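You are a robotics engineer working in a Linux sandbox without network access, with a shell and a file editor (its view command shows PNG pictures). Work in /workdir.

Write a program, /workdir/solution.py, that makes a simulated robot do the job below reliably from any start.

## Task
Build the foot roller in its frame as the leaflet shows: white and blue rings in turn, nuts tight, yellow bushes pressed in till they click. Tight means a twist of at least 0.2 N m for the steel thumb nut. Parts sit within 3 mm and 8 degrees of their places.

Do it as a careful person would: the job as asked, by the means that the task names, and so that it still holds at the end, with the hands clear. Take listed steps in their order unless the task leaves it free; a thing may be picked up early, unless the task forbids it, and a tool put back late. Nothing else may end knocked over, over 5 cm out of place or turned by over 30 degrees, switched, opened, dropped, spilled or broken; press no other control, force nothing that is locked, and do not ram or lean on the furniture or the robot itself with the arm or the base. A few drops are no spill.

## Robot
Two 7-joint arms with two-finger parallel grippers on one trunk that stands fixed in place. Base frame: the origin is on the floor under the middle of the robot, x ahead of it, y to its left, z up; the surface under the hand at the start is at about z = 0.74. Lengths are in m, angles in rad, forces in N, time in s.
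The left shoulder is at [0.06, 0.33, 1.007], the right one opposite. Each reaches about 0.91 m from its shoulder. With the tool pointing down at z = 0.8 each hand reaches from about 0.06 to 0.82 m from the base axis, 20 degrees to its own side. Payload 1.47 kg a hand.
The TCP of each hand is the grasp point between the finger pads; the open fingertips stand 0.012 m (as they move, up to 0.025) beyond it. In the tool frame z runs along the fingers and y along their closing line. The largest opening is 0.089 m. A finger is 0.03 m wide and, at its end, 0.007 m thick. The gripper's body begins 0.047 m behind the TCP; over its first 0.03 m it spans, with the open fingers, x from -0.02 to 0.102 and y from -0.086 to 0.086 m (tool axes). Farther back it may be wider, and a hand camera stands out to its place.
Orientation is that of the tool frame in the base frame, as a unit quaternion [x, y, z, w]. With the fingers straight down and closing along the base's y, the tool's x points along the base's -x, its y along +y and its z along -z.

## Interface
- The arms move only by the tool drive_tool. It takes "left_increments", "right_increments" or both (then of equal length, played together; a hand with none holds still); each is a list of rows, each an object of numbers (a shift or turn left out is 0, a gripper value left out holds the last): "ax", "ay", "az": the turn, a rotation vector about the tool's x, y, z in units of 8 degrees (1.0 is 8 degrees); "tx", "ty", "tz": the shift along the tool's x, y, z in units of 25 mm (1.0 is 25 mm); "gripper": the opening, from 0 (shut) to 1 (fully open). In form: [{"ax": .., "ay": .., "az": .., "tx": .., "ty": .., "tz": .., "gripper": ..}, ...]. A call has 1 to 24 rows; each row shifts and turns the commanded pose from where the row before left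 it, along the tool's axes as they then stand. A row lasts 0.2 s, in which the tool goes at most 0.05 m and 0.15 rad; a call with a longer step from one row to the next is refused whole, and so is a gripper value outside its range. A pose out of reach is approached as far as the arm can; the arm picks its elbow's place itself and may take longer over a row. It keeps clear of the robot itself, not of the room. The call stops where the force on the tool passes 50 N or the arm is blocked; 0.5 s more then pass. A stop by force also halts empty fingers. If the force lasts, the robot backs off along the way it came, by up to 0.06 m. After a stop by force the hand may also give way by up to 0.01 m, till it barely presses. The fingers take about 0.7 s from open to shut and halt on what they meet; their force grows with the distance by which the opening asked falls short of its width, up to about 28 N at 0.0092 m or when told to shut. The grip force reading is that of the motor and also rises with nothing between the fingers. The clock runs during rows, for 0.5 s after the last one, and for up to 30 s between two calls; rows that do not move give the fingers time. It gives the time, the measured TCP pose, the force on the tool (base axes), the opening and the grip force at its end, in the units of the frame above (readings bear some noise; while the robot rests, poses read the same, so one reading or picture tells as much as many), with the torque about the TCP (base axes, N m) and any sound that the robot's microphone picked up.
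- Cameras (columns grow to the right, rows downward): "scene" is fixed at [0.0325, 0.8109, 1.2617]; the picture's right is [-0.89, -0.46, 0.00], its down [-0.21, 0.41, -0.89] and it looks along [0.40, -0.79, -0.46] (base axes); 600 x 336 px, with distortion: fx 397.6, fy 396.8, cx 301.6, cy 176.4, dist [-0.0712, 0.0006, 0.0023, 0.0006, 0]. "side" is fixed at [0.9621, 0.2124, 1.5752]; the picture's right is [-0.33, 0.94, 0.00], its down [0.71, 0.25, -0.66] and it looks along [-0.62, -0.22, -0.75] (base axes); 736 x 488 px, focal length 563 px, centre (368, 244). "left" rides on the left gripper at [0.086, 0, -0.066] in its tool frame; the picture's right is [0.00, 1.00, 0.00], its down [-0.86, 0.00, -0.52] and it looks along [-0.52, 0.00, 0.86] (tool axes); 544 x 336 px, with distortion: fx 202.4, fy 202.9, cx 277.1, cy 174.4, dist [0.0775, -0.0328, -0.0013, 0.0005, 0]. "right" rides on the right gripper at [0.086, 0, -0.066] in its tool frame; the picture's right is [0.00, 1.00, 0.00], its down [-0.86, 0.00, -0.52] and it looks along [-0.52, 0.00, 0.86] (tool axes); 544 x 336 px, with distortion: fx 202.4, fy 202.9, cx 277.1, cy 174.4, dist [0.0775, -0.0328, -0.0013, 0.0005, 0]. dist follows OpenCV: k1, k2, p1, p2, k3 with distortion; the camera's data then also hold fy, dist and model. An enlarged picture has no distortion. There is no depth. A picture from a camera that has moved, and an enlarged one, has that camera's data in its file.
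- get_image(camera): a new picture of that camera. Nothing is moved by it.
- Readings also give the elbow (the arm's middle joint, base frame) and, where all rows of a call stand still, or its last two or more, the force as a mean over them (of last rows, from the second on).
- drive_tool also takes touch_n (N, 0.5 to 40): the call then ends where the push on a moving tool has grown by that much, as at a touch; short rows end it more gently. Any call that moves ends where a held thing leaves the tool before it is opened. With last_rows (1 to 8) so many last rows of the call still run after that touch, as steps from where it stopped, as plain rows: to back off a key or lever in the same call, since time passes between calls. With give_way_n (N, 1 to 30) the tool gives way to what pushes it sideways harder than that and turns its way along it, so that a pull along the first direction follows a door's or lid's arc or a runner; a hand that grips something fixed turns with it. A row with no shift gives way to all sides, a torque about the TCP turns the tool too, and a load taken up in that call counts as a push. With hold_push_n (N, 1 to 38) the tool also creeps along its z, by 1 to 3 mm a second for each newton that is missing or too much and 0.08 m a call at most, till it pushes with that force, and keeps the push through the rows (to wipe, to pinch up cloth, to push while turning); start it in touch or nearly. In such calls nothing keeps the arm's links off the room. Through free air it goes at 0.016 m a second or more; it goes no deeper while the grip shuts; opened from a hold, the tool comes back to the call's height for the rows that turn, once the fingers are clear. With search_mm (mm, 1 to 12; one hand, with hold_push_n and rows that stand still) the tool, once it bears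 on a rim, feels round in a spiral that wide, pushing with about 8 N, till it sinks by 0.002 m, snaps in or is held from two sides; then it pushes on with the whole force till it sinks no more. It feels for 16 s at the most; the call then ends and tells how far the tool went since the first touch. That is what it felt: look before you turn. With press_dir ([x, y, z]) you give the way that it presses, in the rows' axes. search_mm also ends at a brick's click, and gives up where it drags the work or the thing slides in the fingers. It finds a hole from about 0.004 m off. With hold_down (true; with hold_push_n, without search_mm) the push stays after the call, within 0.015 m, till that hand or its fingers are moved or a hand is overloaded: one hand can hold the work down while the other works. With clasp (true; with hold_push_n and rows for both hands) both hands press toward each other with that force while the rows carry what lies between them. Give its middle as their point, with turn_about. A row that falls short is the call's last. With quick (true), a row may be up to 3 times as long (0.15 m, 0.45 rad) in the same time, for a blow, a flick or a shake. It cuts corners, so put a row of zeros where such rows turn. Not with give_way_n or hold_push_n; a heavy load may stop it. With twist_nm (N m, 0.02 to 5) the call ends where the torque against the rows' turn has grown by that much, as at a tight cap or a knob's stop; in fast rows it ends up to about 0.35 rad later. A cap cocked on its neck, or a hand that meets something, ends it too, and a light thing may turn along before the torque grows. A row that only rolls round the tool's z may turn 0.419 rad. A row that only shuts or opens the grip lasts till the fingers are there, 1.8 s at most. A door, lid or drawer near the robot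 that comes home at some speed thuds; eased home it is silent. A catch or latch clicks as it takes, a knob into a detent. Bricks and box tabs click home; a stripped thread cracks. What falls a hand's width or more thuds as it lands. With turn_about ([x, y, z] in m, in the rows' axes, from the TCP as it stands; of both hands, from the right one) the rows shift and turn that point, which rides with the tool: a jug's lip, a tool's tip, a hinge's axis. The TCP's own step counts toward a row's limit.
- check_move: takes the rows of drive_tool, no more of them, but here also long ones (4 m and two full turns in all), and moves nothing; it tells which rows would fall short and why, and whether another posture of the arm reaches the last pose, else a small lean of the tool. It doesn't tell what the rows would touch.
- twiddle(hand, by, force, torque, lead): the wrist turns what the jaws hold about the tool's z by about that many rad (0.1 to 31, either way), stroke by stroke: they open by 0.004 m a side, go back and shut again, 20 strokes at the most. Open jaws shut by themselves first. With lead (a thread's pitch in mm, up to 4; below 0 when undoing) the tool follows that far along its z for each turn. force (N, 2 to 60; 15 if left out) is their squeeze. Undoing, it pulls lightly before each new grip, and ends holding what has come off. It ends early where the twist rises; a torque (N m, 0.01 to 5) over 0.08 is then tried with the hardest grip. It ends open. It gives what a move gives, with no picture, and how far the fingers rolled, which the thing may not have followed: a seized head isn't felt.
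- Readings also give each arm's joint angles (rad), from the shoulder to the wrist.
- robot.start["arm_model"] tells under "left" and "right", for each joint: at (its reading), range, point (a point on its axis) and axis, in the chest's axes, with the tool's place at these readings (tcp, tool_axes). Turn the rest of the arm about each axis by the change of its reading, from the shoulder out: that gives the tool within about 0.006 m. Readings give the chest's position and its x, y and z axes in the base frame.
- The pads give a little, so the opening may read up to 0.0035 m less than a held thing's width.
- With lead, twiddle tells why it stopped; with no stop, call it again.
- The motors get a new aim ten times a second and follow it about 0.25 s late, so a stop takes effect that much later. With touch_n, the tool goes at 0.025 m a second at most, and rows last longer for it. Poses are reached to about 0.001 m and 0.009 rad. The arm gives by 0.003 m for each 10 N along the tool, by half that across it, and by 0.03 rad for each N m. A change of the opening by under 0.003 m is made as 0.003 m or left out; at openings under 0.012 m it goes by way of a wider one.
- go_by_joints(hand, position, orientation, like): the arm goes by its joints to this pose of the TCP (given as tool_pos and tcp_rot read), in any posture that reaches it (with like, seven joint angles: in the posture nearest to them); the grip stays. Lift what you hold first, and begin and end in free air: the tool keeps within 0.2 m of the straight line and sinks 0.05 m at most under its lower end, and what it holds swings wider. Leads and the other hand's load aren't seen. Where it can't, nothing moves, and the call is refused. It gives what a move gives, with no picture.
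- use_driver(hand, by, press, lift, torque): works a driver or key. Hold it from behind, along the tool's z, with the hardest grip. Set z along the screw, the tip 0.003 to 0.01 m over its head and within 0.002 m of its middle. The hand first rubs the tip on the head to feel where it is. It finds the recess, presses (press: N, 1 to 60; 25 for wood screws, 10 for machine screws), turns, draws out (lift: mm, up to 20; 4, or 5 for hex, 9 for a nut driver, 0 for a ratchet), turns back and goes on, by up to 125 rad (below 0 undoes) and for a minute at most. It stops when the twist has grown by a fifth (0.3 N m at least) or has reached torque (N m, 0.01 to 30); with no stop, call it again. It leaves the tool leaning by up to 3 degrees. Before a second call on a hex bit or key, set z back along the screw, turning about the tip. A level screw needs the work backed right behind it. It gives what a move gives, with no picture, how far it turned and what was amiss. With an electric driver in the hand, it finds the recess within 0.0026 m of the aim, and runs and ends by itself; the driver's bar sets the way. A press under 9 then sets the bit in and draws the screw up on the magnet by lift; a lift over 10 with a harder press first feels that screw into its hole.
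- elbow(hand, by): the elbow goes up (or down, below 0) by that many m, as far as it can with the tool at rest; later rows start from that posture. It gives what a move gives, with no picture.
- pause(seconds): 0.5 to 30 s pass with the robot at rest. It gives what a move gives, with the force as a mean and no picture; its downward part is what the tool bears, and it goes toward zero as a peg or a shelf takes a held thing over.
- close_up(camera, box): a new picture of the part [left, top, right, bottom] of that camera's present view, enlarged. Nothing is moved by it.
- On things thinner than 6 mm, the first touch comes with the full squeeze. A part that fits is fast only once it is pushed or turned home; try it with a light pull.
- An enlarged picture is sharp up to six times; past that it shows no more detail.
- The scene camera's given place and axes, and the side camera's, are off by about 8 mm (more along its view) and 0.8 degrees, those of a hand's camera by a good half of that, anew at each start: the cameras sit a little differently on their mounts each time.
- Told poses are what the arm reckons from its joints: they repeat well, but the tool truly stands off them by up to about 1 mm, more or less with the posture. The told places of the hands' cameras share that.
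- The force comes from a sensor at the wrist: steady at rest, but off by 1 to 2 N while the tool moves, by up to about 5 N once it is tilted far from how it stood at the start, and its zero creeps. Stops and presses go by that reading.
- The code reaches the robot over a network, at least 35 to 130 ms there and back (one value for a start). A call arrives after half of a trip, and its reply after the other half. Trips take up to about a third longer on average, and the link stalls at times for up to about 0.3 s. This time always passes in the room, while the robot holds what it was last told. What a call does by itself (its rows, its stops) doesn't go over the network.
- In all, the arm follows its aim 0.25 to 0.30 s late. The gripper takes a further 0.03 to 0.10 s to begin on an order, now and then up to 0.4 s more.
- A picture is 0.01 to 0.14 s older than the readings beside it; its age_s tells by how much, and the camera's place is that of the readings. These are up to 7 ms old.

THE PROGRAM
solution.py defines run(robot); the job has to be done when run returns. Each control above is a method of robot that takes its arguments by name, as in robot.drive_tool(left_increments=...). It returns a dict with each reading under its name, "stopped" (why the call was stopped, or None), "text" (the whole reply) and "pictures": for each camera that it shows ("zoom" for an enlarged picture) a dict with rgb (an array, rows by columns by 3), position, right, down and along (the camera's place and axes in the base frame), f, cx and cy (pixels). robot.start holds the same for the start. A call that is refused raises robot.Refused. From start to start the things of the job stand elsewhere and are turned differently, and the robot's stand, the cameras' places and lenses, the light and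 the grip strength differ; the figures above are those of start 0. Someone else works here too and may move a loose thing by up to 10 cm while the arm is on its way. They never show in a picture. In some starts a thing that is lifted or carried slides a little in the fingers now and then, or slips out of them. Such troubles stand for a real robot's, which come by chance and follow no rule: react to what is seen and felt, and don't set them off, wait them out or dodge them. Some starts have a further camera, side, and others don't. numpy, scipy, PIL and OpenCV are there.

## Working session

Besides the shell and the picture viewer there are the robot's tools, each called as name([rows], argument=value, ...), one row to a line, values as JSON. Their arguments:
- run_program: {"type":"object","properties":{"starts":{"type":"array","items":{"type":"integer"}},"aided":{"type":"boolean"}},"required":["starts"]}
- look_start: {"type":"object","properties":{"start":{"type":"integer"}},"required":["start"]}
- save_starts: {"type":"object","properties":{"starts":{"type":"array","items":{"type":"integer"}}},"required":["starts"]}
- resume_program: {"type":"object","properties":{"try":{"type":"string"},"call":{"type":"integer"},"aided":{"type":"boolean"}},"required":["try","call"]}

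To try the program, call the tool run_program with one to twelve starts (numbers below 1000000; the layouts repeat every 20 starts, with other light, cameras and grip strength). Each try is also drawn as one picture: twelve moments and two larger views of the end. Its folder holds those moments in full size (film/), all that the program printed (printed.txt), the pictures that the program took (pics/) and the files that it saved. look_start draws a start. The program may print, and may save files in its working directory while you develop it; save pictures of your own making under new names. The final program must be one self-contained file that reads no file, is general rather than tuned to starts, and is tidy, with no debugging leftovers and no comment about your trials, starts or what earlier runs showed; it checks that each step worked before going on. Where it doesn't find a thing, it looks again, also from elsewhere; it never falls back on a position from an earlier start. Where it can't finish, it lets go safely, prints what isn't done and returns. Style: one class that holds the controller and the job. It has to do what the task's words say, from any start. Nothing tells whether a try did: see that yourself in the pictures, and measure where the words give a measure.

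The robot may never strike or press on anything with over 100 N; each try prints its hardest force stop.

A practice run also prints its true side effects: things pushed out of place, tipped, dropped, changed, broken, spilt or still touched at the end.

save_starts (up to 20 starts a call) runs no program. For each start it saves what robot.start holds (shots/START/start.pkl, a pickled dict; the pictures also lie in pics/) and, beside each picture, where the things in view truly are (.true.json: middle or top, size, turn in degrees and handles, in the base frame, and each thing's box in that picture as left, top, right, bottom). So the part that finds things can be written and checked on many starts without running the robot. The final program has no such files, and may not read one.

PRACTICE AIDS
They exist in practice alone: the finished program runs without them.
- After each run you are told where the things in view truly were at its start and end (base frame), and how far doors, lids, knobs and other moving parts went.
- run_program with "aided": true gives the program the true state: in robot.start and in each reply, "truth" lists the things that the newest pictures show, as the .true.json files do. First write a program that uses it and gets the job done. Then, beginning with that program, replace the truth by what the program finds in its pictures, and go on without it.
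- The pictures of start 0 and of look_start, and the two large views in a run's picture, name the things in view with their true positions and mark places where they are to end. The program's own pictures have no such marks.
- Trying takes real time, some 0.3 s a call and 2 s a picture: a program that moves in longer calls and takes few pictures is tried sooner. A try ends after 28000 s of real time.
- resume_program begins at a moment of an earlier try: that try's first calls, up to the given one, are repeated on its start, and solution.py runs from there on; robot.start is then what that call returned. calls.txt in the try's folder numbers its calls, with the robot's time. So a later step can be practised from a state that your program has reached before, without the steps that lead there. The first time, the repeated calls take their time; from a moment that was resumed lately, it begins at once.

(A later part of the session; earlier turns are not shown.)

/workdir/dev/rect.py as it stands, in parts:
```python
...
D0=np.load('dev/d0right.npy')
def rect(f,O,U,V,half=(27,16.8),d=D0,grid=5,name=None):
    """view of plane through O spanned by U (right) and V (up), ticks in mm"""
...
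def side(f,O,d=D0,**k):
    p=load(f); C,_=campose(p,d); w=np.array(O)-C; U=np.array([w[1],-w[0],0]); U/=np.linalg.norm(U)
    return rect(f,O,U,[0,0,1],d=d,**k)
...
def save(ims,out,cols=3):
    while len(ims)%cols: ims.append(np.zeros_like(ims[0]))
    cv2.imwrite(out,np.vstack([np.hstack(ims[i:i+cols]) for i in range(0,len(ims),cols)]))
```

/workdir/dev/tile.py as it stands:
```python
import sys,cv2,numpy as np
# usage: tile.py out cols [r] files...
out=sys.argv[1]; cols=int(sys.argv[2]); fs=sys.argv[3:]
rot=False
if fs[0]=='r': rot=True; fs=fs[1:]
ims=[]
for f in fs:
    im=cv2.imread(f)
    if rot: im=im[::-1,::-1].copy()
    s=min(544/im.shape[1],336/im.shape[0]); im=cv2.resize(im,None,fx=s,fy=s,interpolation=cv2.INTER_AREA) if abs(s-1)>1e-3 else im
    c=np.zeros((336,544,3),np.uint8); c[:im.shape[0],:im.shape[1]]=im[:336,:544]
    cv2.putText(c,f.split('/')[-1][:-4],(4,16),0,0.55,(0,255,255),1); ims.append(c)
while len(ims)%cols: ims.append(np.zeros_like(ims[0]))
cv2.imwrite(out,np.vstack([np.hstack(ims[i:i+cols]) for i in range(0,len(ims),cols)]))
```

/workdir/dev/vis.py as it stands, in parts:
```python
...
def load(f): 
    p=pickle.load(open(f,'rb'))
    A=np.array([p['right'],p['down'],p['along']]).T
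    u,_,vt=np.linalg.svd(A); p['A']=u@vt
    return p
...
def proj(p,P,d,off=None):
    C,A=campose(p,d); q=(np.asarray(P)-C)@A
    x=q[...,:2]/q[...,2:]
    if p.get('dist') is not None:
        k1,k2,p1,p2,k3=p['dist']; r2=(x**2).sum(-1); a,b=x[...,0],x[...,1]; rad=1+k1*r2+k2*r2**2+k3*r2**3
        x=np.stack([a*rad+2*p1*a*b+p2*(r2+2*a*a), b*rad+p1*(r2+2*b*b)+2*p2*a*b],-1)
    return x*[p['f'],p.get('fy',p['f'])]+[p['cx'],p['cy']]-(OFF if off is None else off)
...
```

run_program(starts=[0])

```text
start 0: the program ran to its end; ended at 103 s after 74 calls; force stops 0; side effects: fr plate is still touched; picture: runs/006_start0/film.png
truly, at the start (base frame, m): hexagon shaft middle [0.275, -0.015, 0.815], turned -90.0 degrees; knobbed ring middle [0.488, -0.132, 0.749], turned -122.0 degrees; ribbed ring middle [0.243, -0.406, 0.749], turned -174.0 degrees; knobbed ring middle [0.508, 0.088, 0.749], turned 133.0 degrees; ribbed ring middle [0.204, -0.029, 0.749], turned -101.0 degrees; knobbed ring middle [0.531, 0.363, 0.749], turned 121.0 degrees; hexagon shaft middle [0.275, -0.085, 0.815], turned -90.0 degrees; ribbed ring middle [0.307, -0.364, 0.749], turned 50.0 degrees; knobbed ring middle [0.247, 0.103, 0.749], turned 70.0 degrees; ribbed ring middle [0.442, -0.216, 0.749], turned -68.0 degrees; knobbed ring middle [0.527, 0.181, 0.749], turned 70.0 degrees; ribbed ring middle [0.296, -0.216, 0.749], turned -44.0 degrees; side plate middle [0.356, 0.314, 0.745], turned -97.0 degrees; flanged bush middle [0.415, 0.149, 0.748], turned 54.0 degrees; steel thumb nut middle [0.525, -0.267, 0.747], turned -94.0 degrees; flanged bush middle [0.384, -0.241, 0.748], turned -35.0 degrees
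truly, at the end (base frame, m): hexagon shaft middle [0.405, -0.02, 0.823], turned -90.0 degrees; knobbed ring middle [0.488, -0.132, 0.749], turned -122.0 degrees; ribbed ring middle [0.243, -0.406, 0.749], turned -174.0 degrees; knobbed ring middle [0.508, 0.088, 0.749], turned 133.0 degrees; ribbed ring middle [0.204, -0.029, 0.749], turned -101.0 degrees; knobbed ring middle [0.531, 0.363, 0.749], turned 121.0 degrees; hexagon shaft middle [0.405, -0.08, 0.823], turned -92.0 degrees; ribbed ring middle [0.307, -0.364, 0.749], turned 50.0 degrees; knobbed ring middle [0.247, 0.103, 0.749], turned 70.0 degrees; ribbed ring middle [0.442, -0.216, 0.749], turned -68.0 degrees; knobbed ring middle [0.527, 0.181, 0.749], turned 70.0 degrees; ribbed ring middle [0.405, -0.08, 0.781], turned -61.0 degrees; side plate middle [0.406, -0.051, 0.891], turned -90.0 degrees; flanged bush middle [0.415, 0.149, 0.748], turned 54.0 degrees; steel thumb nut middle [0.525, -0.267, 0.747], turned -94.0 degrees; flanged bush middle [0.384, -0.241, 0.748], turned -35.0 degrees
0.3] M [0.01, 0.03, 0.0] g 0.012 28.0 stopped in row 9 (right hand): the force on the tool changed by as much as was asked; the commanded pose now lies on the row's line, as far along as the tool got ["stopped in row 9 (right hand): the force on the tool changed by as much as was asked; the commanded pose now lies on the row's line, as far along as the tool got"]
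gripped 41.3 [0.2962, -0.2162, 0.7723] [0.601, 0.8, -0.001, 0.001] F [0.1, -0.3, 0.4] M [0.05, 0.02, 0.0] g 0.0372 27.9 None []
over 46.4 [0.4053, -0.0788, 0.9354] [0.708, 0.707, 0.0, 0.001] F [-0.2, -0.2, 0.1] M [0.04, -0.04, -0.01] g 0.0372 27.8 None []
stopped stopped in row 13 (right hand): the force on the tool changed by as much as was asked; the commanded pose now lies on the row's line, as far along as the tool got
dn 49.6 [0.4055, -0.0795, 0.8916] [0.708, 0.706, -0.003, -0.001] F [0.0, -0.1, -0.1] M [0.03, 0.02, 0.0] g 0.0369 27.0 stopped in row 13 (right hand): the force on the tool changed by as much as was asked; the commanded pose now lies on the row's line, as far along as the tool got ["stopped in row 13 (right hand): the force on the tool changed by as much as was asked; the commanded pose now lies on the row's line, as far along as the tool got"]
open 50.6 [0.4055, -0.0795, 0.8916] [0.708, 0.706, -0.003, -0.001] F [-0.1, -0.2, 0.3] M [0.03, 0.0, 0.0] g 0.0516 0.2 None []
p 51.6 [0.4055, -0.0795, 0.8916] [0.708, 0.706, -0.003, -0.001] F [0.0, -0.1, 0.1] M [0.02, 0.01, 0.0] g 0.0516 0.0 None []
plate 64.3 [0.3551, 0.3144, 0.7652] [-0.664, 0.747, -0.001, -0.001] F [-0.2, -0.1, 0.0] M [0.0, -0.03, -0.01] g 0.0459 27.8 None []
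viewer 78.6 [0.405, -0.0602, 0.9703] [0.615, -0.611, -0.354, -0.351] F [0.1, 0.0, 0.0] M [0.01, 0.02, 0.0] g 0.0516 0.1 None []
over 100.4 [0.4048, -0.0508, 0.9351] [-0.707, 0.707, 0.003, 0.0] F [-0.1, -0.1, -0.4] M [0.0, -0.02, 0.0] g 0.0459 28.4 None []
stopped stopped in row 9 (left hand): the force on the tool changed by as much as was asked; the commanded pose now lies on the row's line, as far along as the tool got
dn 103.1 [0.4056, -0.0501, 0.9108] [-0.707, 0.707, 0.001, -0.001] F [-0.2, -0.1, -0.4] M [0.02, -0.03, -0.02] g 0.0459 27.7 stopped in row 9 (left hand): the force on the tool changed by as much as was asked; the commanded pose now lies on the row's line, as far along as the tool got ["stopped in row 9 (left hand): the force on the tool changed by as much as was asked; the commanded pose now lies on the row's line, as far along as the tool got"]
```

```bash
cd /workdir; R=$(ls -d runs/* | tail -1); echo $R; python3 dev/tile.py dev/t1.png 3 r $R/{b2,b4,p0,v0,v1,v2,v3,v4,p1,p2,p3,p4}.png
```

```text
runs/006_start0
```

View /workdir/dev/t1.png

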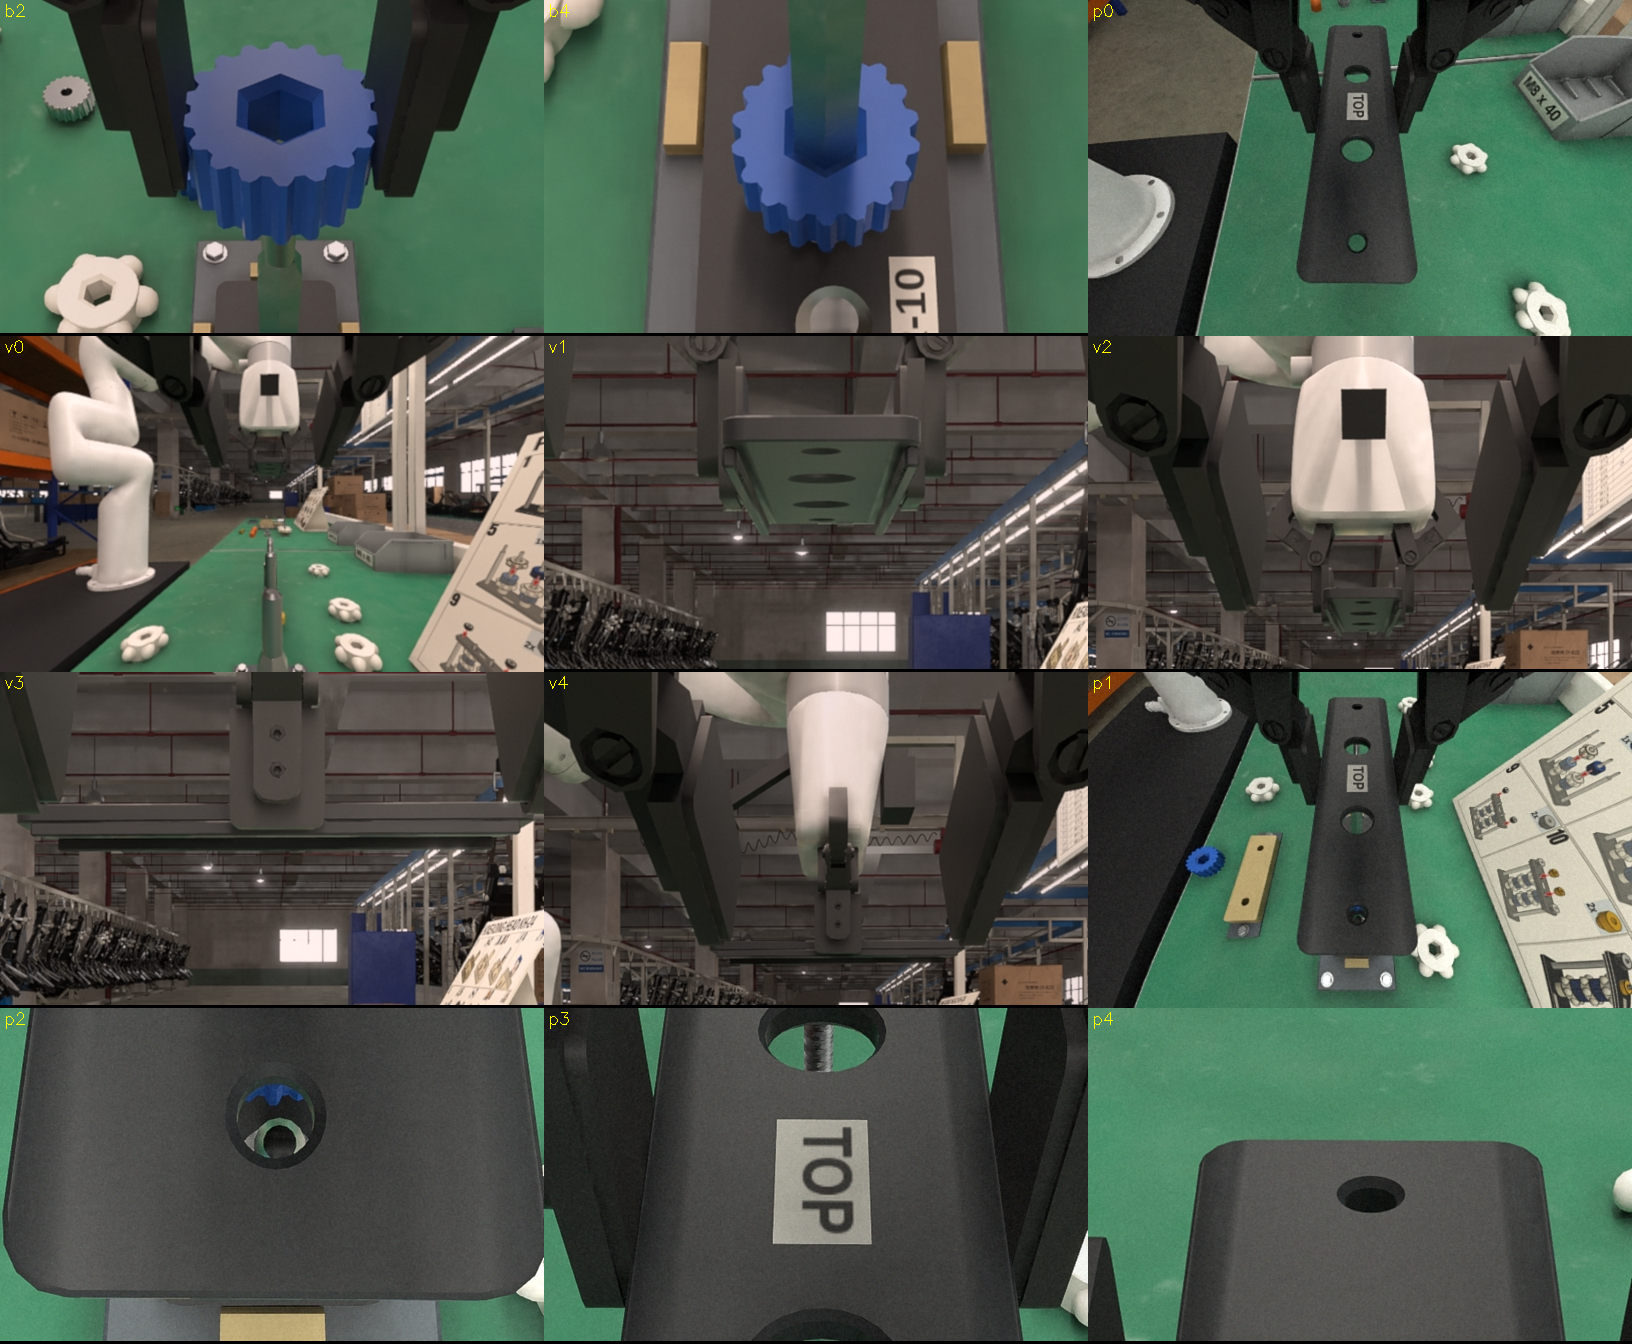

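```bash
cd /workdir; cat > dev/m2.py <<'E'
import sys; sys.path.insert(0,'dev')
from rect import *
R='runs/006_start0/';Q='runs/003_start0/'
Z=np.zeros(6)
save([rect(R+'v2.pkl',[0.405,0.2,1.08],[1,0,0],[0,0,1],half=(170,),grid=20),rect(R+'v4.pkl',[0.405,0.2,1.08],[1,0,0],[0,0,1],half=(170,),grid=20),
rect(R+'v1.pkl',[0.405,0.11,0.98],[1,0,0],[0,0,1],half=(34,),grid=5),
rect(R+'v3.pkl',[0.405,0.177,0.98],[1,0,0],[0,0,1],half=(100,),grid=10),
rect(Q+'g1.pkl',[0.3596,0.3115,0.751],[np.cos(np.radians(-97)),np.sin(np.radians(-97)),0],[np.cos(np.radians(-7)),np.sin(np.radians(-7)),0],half=(100,),grid=10,d=Z),
rect(Q+'h1.pkl',[0.247,0.103,0.758],[0,-1,0],[1,0,0],half=(48,),grid=5,d=Z),
rect(Q+'a1.pkl',[0.405,-0.049,0.754],[0,-1,0],[1,0,0],half=(136,),grid=10),
side('runs/004_start0/s2.pkl',[0.384+0.031,0.149,0.748],half=(27,),grid=2),
rect(Q+'b2.pkl',[0.275,-0.049,0.760],[0,-1,0],[1,0,0],half=(80,),grid=10),
],'dev/t1.png')
E
python3 dev/m2.py
```

```text
(no output)
```

View /workdir/dev/t1.png

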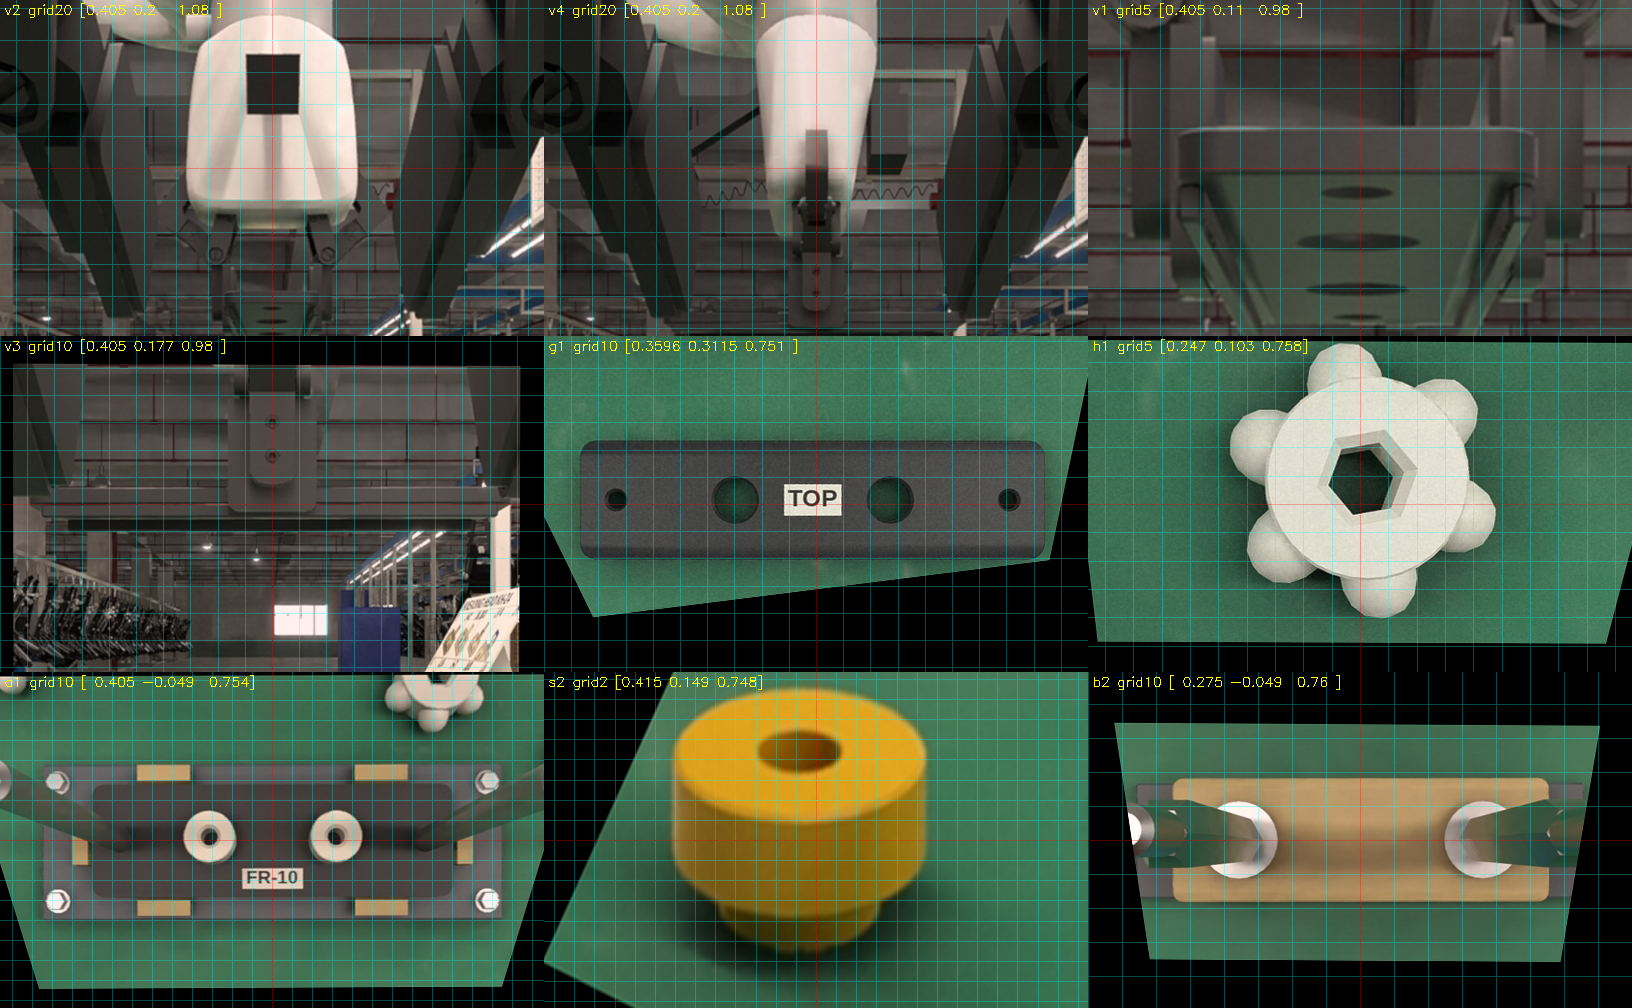

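```bash
cd /workdir; python3 - <<'E'
import pickle,numpy as np,sys,cv2
from scipy.spatial.transform import Rotation as Rot
np.set_printoptions(suppress=True,precision=2,linewidth=150)
for s in range(0,20,3):
    d=pickle.load(open(f'shots/{s}/start.pkl','rb')); o=[]
    for h in ('left','right'):
        R=Rot.from_quat(d[h+'_tcp_rot']).as_matrix(); p=d['pictures'][h]
        o+=[R.T@(p['position']-d[h+'_tool_pos'])*1000, R.T@p['along']*1000]
    print(s,*o, d['pictures']['left']['f'],d['pictures']['left']['cx'],d['pictures']['left']['dist'])
sys.path.insert(0,'dev')
from rect import *
def polar(f,O,d,r0=4,r1=29):
    p=load(f); th=np.radians(np.linspace(0,180,1600)); r=np.linspace(r1,r0,250)/1000
    P=np.array(O)+np.stack([r[:,None]*np.cos(th),r[:,None]*np.sin(th),0*r[:,None]*th],-1)
    uv=proj(p,P,d).astype('f4'); im=cv2.remap(p['rgb'],uv[...,0],uv[...,1],cv2.INTER_CUBIC)[:,:,::-1].copy()
    for k in range(5,29,1):
        y=int(round((r1-k)*10)); cv2.line(im,(0,y),(1600 if k%5==0 else 30,y),(0,255,255),1)
    return im
Q='runs/003_start0/'
cv2.imwrite('dev/t1.png',np.vstack([polar(Q+'d1.pkl',[0.2957,-0.2150,0.759],D0),polar(Q+'e1.pkl',[0.5262,-0.2666,0.756],D0),polar(Q+'h1.pkl',[0.2517,0.1018,0.758],np.zeros(6))]))
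E
```

```text
0 [ 86.9   -0.33 -64.8 ] [-516.      0.07  856.6 ] [ 85.97   0.47 -66.87] [-515.59    0.17  856.83] 202.4 277.1 [ 0.08 -0.03 -0.    0.    0.  ]
3 [ 86.73  -0.47 -65.43] [-518.41   -0.61  855.17] [ 86.3   0.2 -66.6] [-517.    -0.5  856. ] 202.4 277.1 [ 0.08 -0.03 -0.    0.    0.  ]
6 [ 86.84   0.03 -65.35] [-516.38   -1.71  856.37] [ 86.1   0.2 -66.9] [-517.9   -0.8  855.4] 202.4 277.1 [ 0.08 -0.03 -0.    0.    0.  ]
9 [ 86.47  -0.4  -64.67] [-515.79   -0.8   856.73] [ 86.6    0.47 -67.2 ] [-515.9    -0.33  856.7 ] 202.4 277.1 [ 0.08 -0.03 -0.    0.    0.  ]
12 [ 86.6    0.77 -65.5 ] [-516.9     0.87  856.1 ] [ 86.13   0.1  -66.95] [-515.68    1.    856.77] 202.4 277.1 [ 0.08 -0.03 -0.    0.    0.  ]
15 [ 86.2   0.6 -65.1] [-517.5     1.05  855.7 ] [ 85.7  -0.3 -65.1] [-517.1    0.5  856. ] 202.4 277.1 [ 0.08 -0.03 -0.    0.    0.  ]
18 [ 87.7  -0.3 -63.8] [-516.7    1.   856.2] [ 86.8  -0.1 -66.8] [-516.8    0.8  856.2] 202.4 277.1 [ 0.08 -0.03 -0.    0.    0.  ]
```

View /workdir/dev/t1.png

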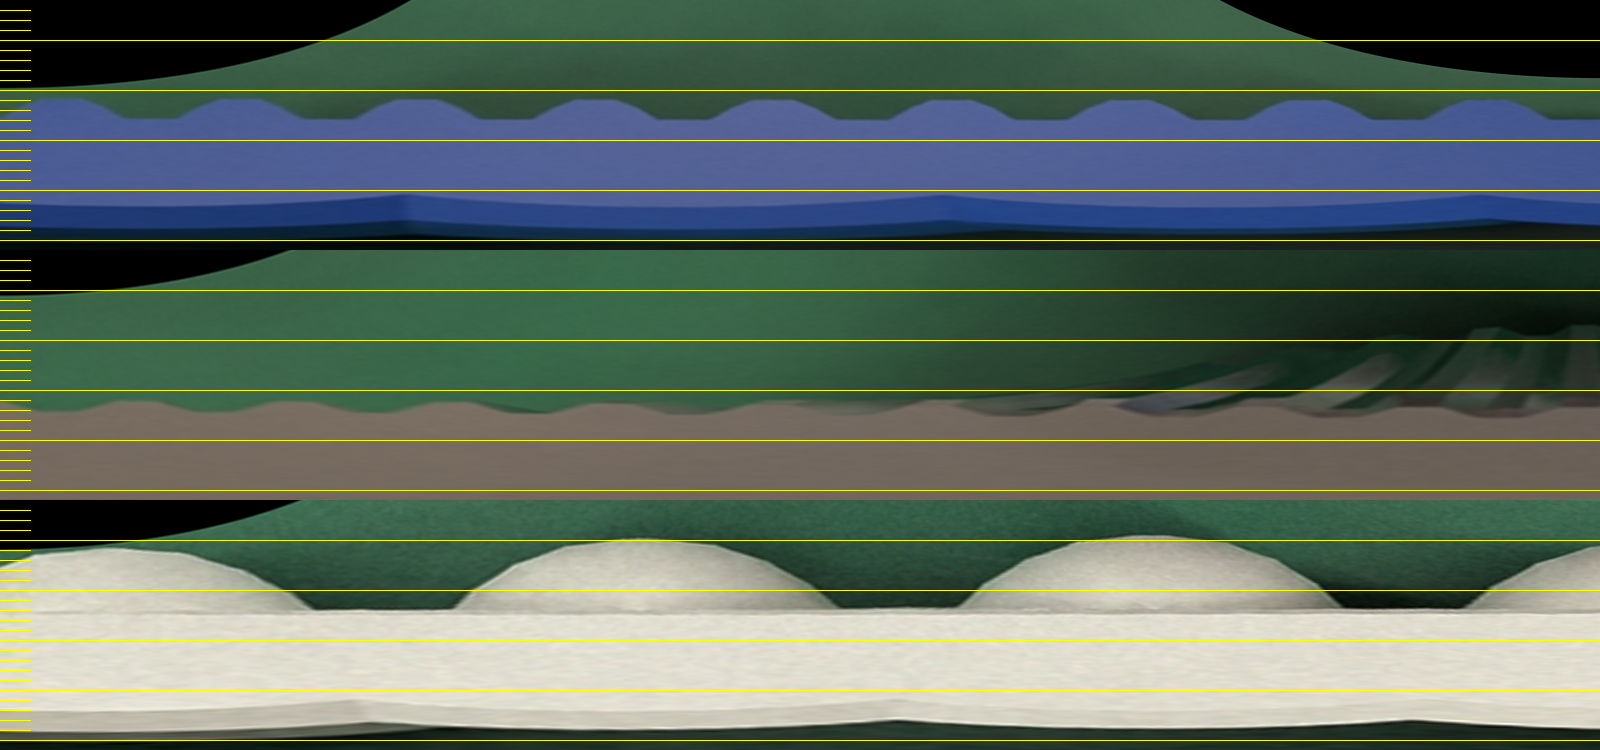

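```bash
cd /workdir; mkdir -p src; cat > src/00_head.py <<'E'
"""Builds the foot roller FR-10 in its frame, in the order of the leaflet.

Poses are 4x4 matrices in the base frame. Lengths are in metres, angles in radians.
"""
from types import SimpleNamespace

import cv2
import numpy as np
from scipy.ndimage import map_coordinates, maximum_filter
from scipy.optimize import least_squares
from scipy.spatial.transform import Rotation

MM = 0.001
DEG = np.pi / 180
UP = np.array([0.0, 0.0, 1.0])

# The robot.
SIDE = {"left": 1, "right": -1}
SHOULDER = np.array([0.06, 0.33])
FULL_GAP = 0.089
ROW_SHIFT, ROW_TURN = 0.025, 8 * DEG
WRIST_RANGE = 2.65


def pose(position=(0, 0, 0), turn=(0, 0, 0)):
    """The pose with this position and rotation vector."""
    matrix = np.eye(4)
    matrix[:3, :3] = Rotation.from_rotvec(turn).as_matrix()
    matrix[:3, 3] = position
    return matrix


def upright(position, yaw=0.0):
    """The pose of a thing that stands level."""
    return pose(position, yaw * UP)


def hand_pose(position, yaw, lean=0.0):
    """The tool pointing down; a positive lean raises its camera."""
    return upright(position, yaw) @ pose(turn=(0, np.pi + lean, 0))


def shifted(matrix, by):
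    return pose(by) @ matrix


def carry(matrix, points):
    """Points taken from a pose's own frame into the frame it is given in."""
    return np.asarray(points, float) @ matrix[:3, :3].T + matrix[:3, 3]


def turn_of(matrix):
    return Rotation.from_matrix(matrix[:3, :3]).as_rotvec()


def yaw_of(matrix):
    return np.arctan2(-matrix[0, 1], matrix[1, 1])


def wrap(angle, period=2 * np.pi):
    return (angle + period / 2) % period - period / 2


def unit(vectors):
    return vectors / np.maximum(np.linalg.norm(vectors, axis=-1, keepdims=True), 1e-12)


E
cat > src/10_ctrl.py <<'E'
class FootRoller:
    """The controller of both arms and the job they do."""

    def __init__(self, robot):
        self.robot = robot
        self.state = robot.start
        self.aim = {hand: self.tool(hand) for hand in SIDE}
        self.lens = {hand: robot.start["pictures"][hand] for hand in SIDE}
        self.mount = {hand: np.linalg.inv(self.tool(hand)) @ self.told_camera(self.lens[hand]) for hand in SIDE}
        self.mount_error = {hand: np.eye(4) for hand in SIDE}

    # ------------------------------------------------------------------ the arms

    def tool(self, hand):
        """The measured pose of a hand's TCP."""
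        return pose(self.state[f"{hand}_tool_pos"], Rotation.from_quat(self.state[f"{hand}_tcp_rot"]).as_rotvec())

    def gap(self, hand):
        return self.state[f"{hand}_finger_gap"]

    @staticmethod
    def bearing(hand, target):
        """The direction in which a pose lies from a hand's shoulder."""
        return np.arctan2(target[1, 3] - SIDE[hand] * SHOULDER[1], target[0, 3] - SHOULDER[0])

    def wrist_angle(self, hand, target):
        """Roughly where the last joint stands when the tool is at this pose."""
        return wrap(SIDE[hand] * (yaw_of(target) - self.bearing(hand, target)) - np.pi)

    def path(self, hand, targets, speed):
        """Poses, one for each row, along straight legs that start and end gently."""
        start, poses = self.aim[hand], []
        joint = self.state[f"{hand}_joint angles"][6]
        wrist = joint + wrap(self.wrist_angle(hand, start) - joint)
        for end in targets:
            swing = wrap(yaw_of(end) - yaw_of(start))
            if abs(swing) > 0.6:
                swing = (SIDE[hand] * (self.wrist_angle(hand, end) - wrist)
                         + self.bearing(hand, end) - self.bearing(hand, start))
            wrist += SIDE[hand] * (swing - self.bearing(hand, end) + self.bearing(hand, start))
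            rest = turn_of(np.linalg.inv(upright((0, 0, 0), swing) @ start) @ end)
            shift = end[:3, 3] - start[:3, 3]
            length = max(np.linalg.norm(shift) / (0.2 * speed), np.hypot(swing, np.linalg.norm(rest)) / 0.135)
            count = int(np.ceil(length)) + (2 if length > 1 else 0) or 1
            steps = np.minimum(np.minimum(np.arange(1, count + 1), np.arange(count, 0, -1)), 3)
            for share in np.cumsum(steps) / steps.sum():
                step = upright((0, 0, 0), share * swing) @ start @ pose(turn=share * rest)
                step[:3, 3] = start[:3, 3] + share * shift
                poses.append(step)
            start = end
        return poses

    def play(self, hand, poses, gap=None, **options):
        """Drives a hand through the poses; returns why it stopped early, or None."""
        for first in range(0, len(poses), 24):
            before, rows = self.aim[hand], []
            for target in poses[first:first + 24]:
                step = np.linalg.inv(before) @ target
                values = np.concatenate([step[:3, 3] / ROW_SHIFT, turn_of(step) / ROW_TURN])
                rows.append(dict(zip(("tx", "ty", "tz", "ax", "ay", "az"), np.round(values, 5).tolist())))
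                before = target
            if gap is not None:
                rows[0]["gripper"] = float(np.clip(gap / FULL_GAP, 0, 1))
            self.state = self.robot.drive_tool(**{f"{hand}_increments": rows}, **options)
            miss = np.linalg.inv(before) @ self.tool(hand)
            trust = 1.0 if self.state["stopped"] or np.linalg.norm(miss[:3, 3]) > 3 * MM else 0.5
            self.aim[hand] = before @ pose(trust * miss[:3, 3], trust * turn_of(miss))
            if self.state["stopped"]:
                return self.state["stopped"]
        return None

    def move(self, hand, *targets, gap=None, speed=0.2, rest=1):
        """Moves through free air and rests there for some rows."""
        stopped = self.play(hand, self.path(hand, targets, speed) + [targets[-1]] * rest, gap)
        if stopped or np.linalg.norm(self.tool(hand)[:3, 3] - targets[-1][:3, 3]) > 8 * MM:
            raise RuntimeError(f"the {hand} arm did not arrive: {stopped or 'out of reach'}")

    # ------------------------------------------------------------------ the cameras

    @staticmethod
    def told_camera(picture):
        axes = np.array([picture["right"], picture["down"], picture["along"]]).T
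        return pose(picture["position"], Rotation.from_matrix(axes).as_rotvec())

    def view(self, hand, picture):
        """A picture of a hand's camera with its corrected place and the tool's pose at that time."""
        told = self.told_camera(picture)
        return SimpleNamespace(
            hand=hand, rgb=picture.get("rgb"), told=told, camera=told @ self.mount_error[hand],
            tool=told @ np.linalg.inv(self.mount[hand]), dist=picture.get("dist"),
            focal=np.array([picture["f"], picture.get("fy", picture["f"])]),
            centre=np.array([picture["cx"], picture["cy"]]) - 0.5)

    @staticmethod
    def project(view, points, camera=None):
        """Pixel coordinates of points."""
        camera = view.camera if camera is None else camera
        local = (np.asarray(points) - camera[:3, 3]) @ camera[:3, :3]
        flat = local[..., :2] / np.maximum(local[..., 2:], 1e-3)
        if view.dist is not None:
            k1, k2, p1, p2, k3 = view.dist
            x, y = flat[..., 0], flat[..., 1]
            r2 = np.minimum(x * x + y * y, 2.7)
            radial = 1 + r2 * (k1 + r2 * (k2 + r2 * k3))
            flat = np.stack([x * radial + 2 * p1 * x * y + p2 * (r2 + 2 * x * x),
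                             y * radial + 2 * p2 * x * y + p1 * (r2 + 2 * y * y)], -1)
        return flat * view.focal + view.centre

    def wide(self, hand):
        return self.view(hand, self.robot.get_image(camera=hand)["pictures"][hand])

    def zoom(self, hand, point, span):
        """An enlarged picture that is centred on a point and about a span high there."""
        lens = self.view(hand, self.lens[hand])
        camera = self.tool(hand) @ self.mount[hand] @ self.mount_error[hand]
        size = np.array(lens.rgb.shape[1::-1])
        depth = (point - camera[:3, 3]) @ camera[:3, 2]
        half = size / 2 * np.clip(span * lens.focal[1] / depth / size[1], 1 / 6, 0.9)
        middle = np.clip(self.project(lens, point, camera), half, size - half)
        box = np.round(np.concatenate([middle - half, middle + half])).astype(int).tolist()
        return self.view(hand, self.robot.close_up(camera=hand, box=box)["pictures"]["zoom"])

E
cat src/00_head.py src/10_ctrl.py > solution.py; cat >> solution.py <<'E'
def run(robot):
    import pickle
    s=FootRoller(robot); out={}
    T=robot.start['truth']; T=T['things'] if isinstance(T,dict) else T
    sh=np.mean([t['centre'] for t in T if t['name']=='hexagon shaft'],0); J=np.array([sh[0]+0.13,sh[1],0.754]); L=J-[0.019,0,0]
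    out['J']=J; out['truth']=T
    s.move('left',hand_pose([0.35,0.5,1.05],1.5))
    for h in ('right','left'):
        sd=SIDE[h]
        s.move(h,hand_pose([0.45,sd*0.1,1.05],np.pi,0.45)); out[h+'first']=s.wide(h)
        for k,(dx,dy,z,yaw,lean) in enumerate([(0,0,0.93,np.pi,0),(-0.07,0.1,0.95,np.pi,0),(0.04,-0.08,0.95,np.pi,0),(-0.05,0,1.03,np.pi,0),(-0.02,0,0.935,np.pi,0.4),(-0.02,0,0.95,2.1,-0.3),(0,0,0.93,1.05,0),(0,0,0.93,0.0,0)]):
            if k==7: yaw=s.bearing(h,pose(J))*sd+0.5
            s.move(h,hand_pose([J[0]+dx,J[1]+sd*dy,z],sd*yaw,lean),rest=3); out[f'{h}cal{k}']=s.zoom(h,L+[0.012,0,0],0.055)
            print(h,k,s.state['time'],s.state[h+'_joint angles'],round(s.wrist_angle(h,s.tool(h)),2))
        for k,dy in enumerate((0.1,0.38)):
            s.move(h,hand_pose([J[0]-0.02,J[1]+sd*dy,1.05],np.pi,0.45)); out[f'{h}sur{k}']=s.wide(h)
        seen=set()
        for t in T:
            c=np.array(t['centre'])
            if (c[1]-J[1])*sd>0 and t['name'] not in seen and c[0]<J[0]+0.15:
                seen.add(t['name'])
                s.move(h,hand_pose([c[0],c[1],0.94],np.pi),rest=2); out[f"{h}w {t['name']}"]=s.wide(h)
                v=s.zoom(h,c,0.2 if t['name']=='side plate' else 0.07); v.truth=t; out[f"{h}z {t['name']}"]=v
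        s.move(h,hand_pose([0.35,sd*0.5,1.05],sd*2.0))
    pickle.dump(out,open('data.pkl','wb'))
E
```

```text
(no output)
```

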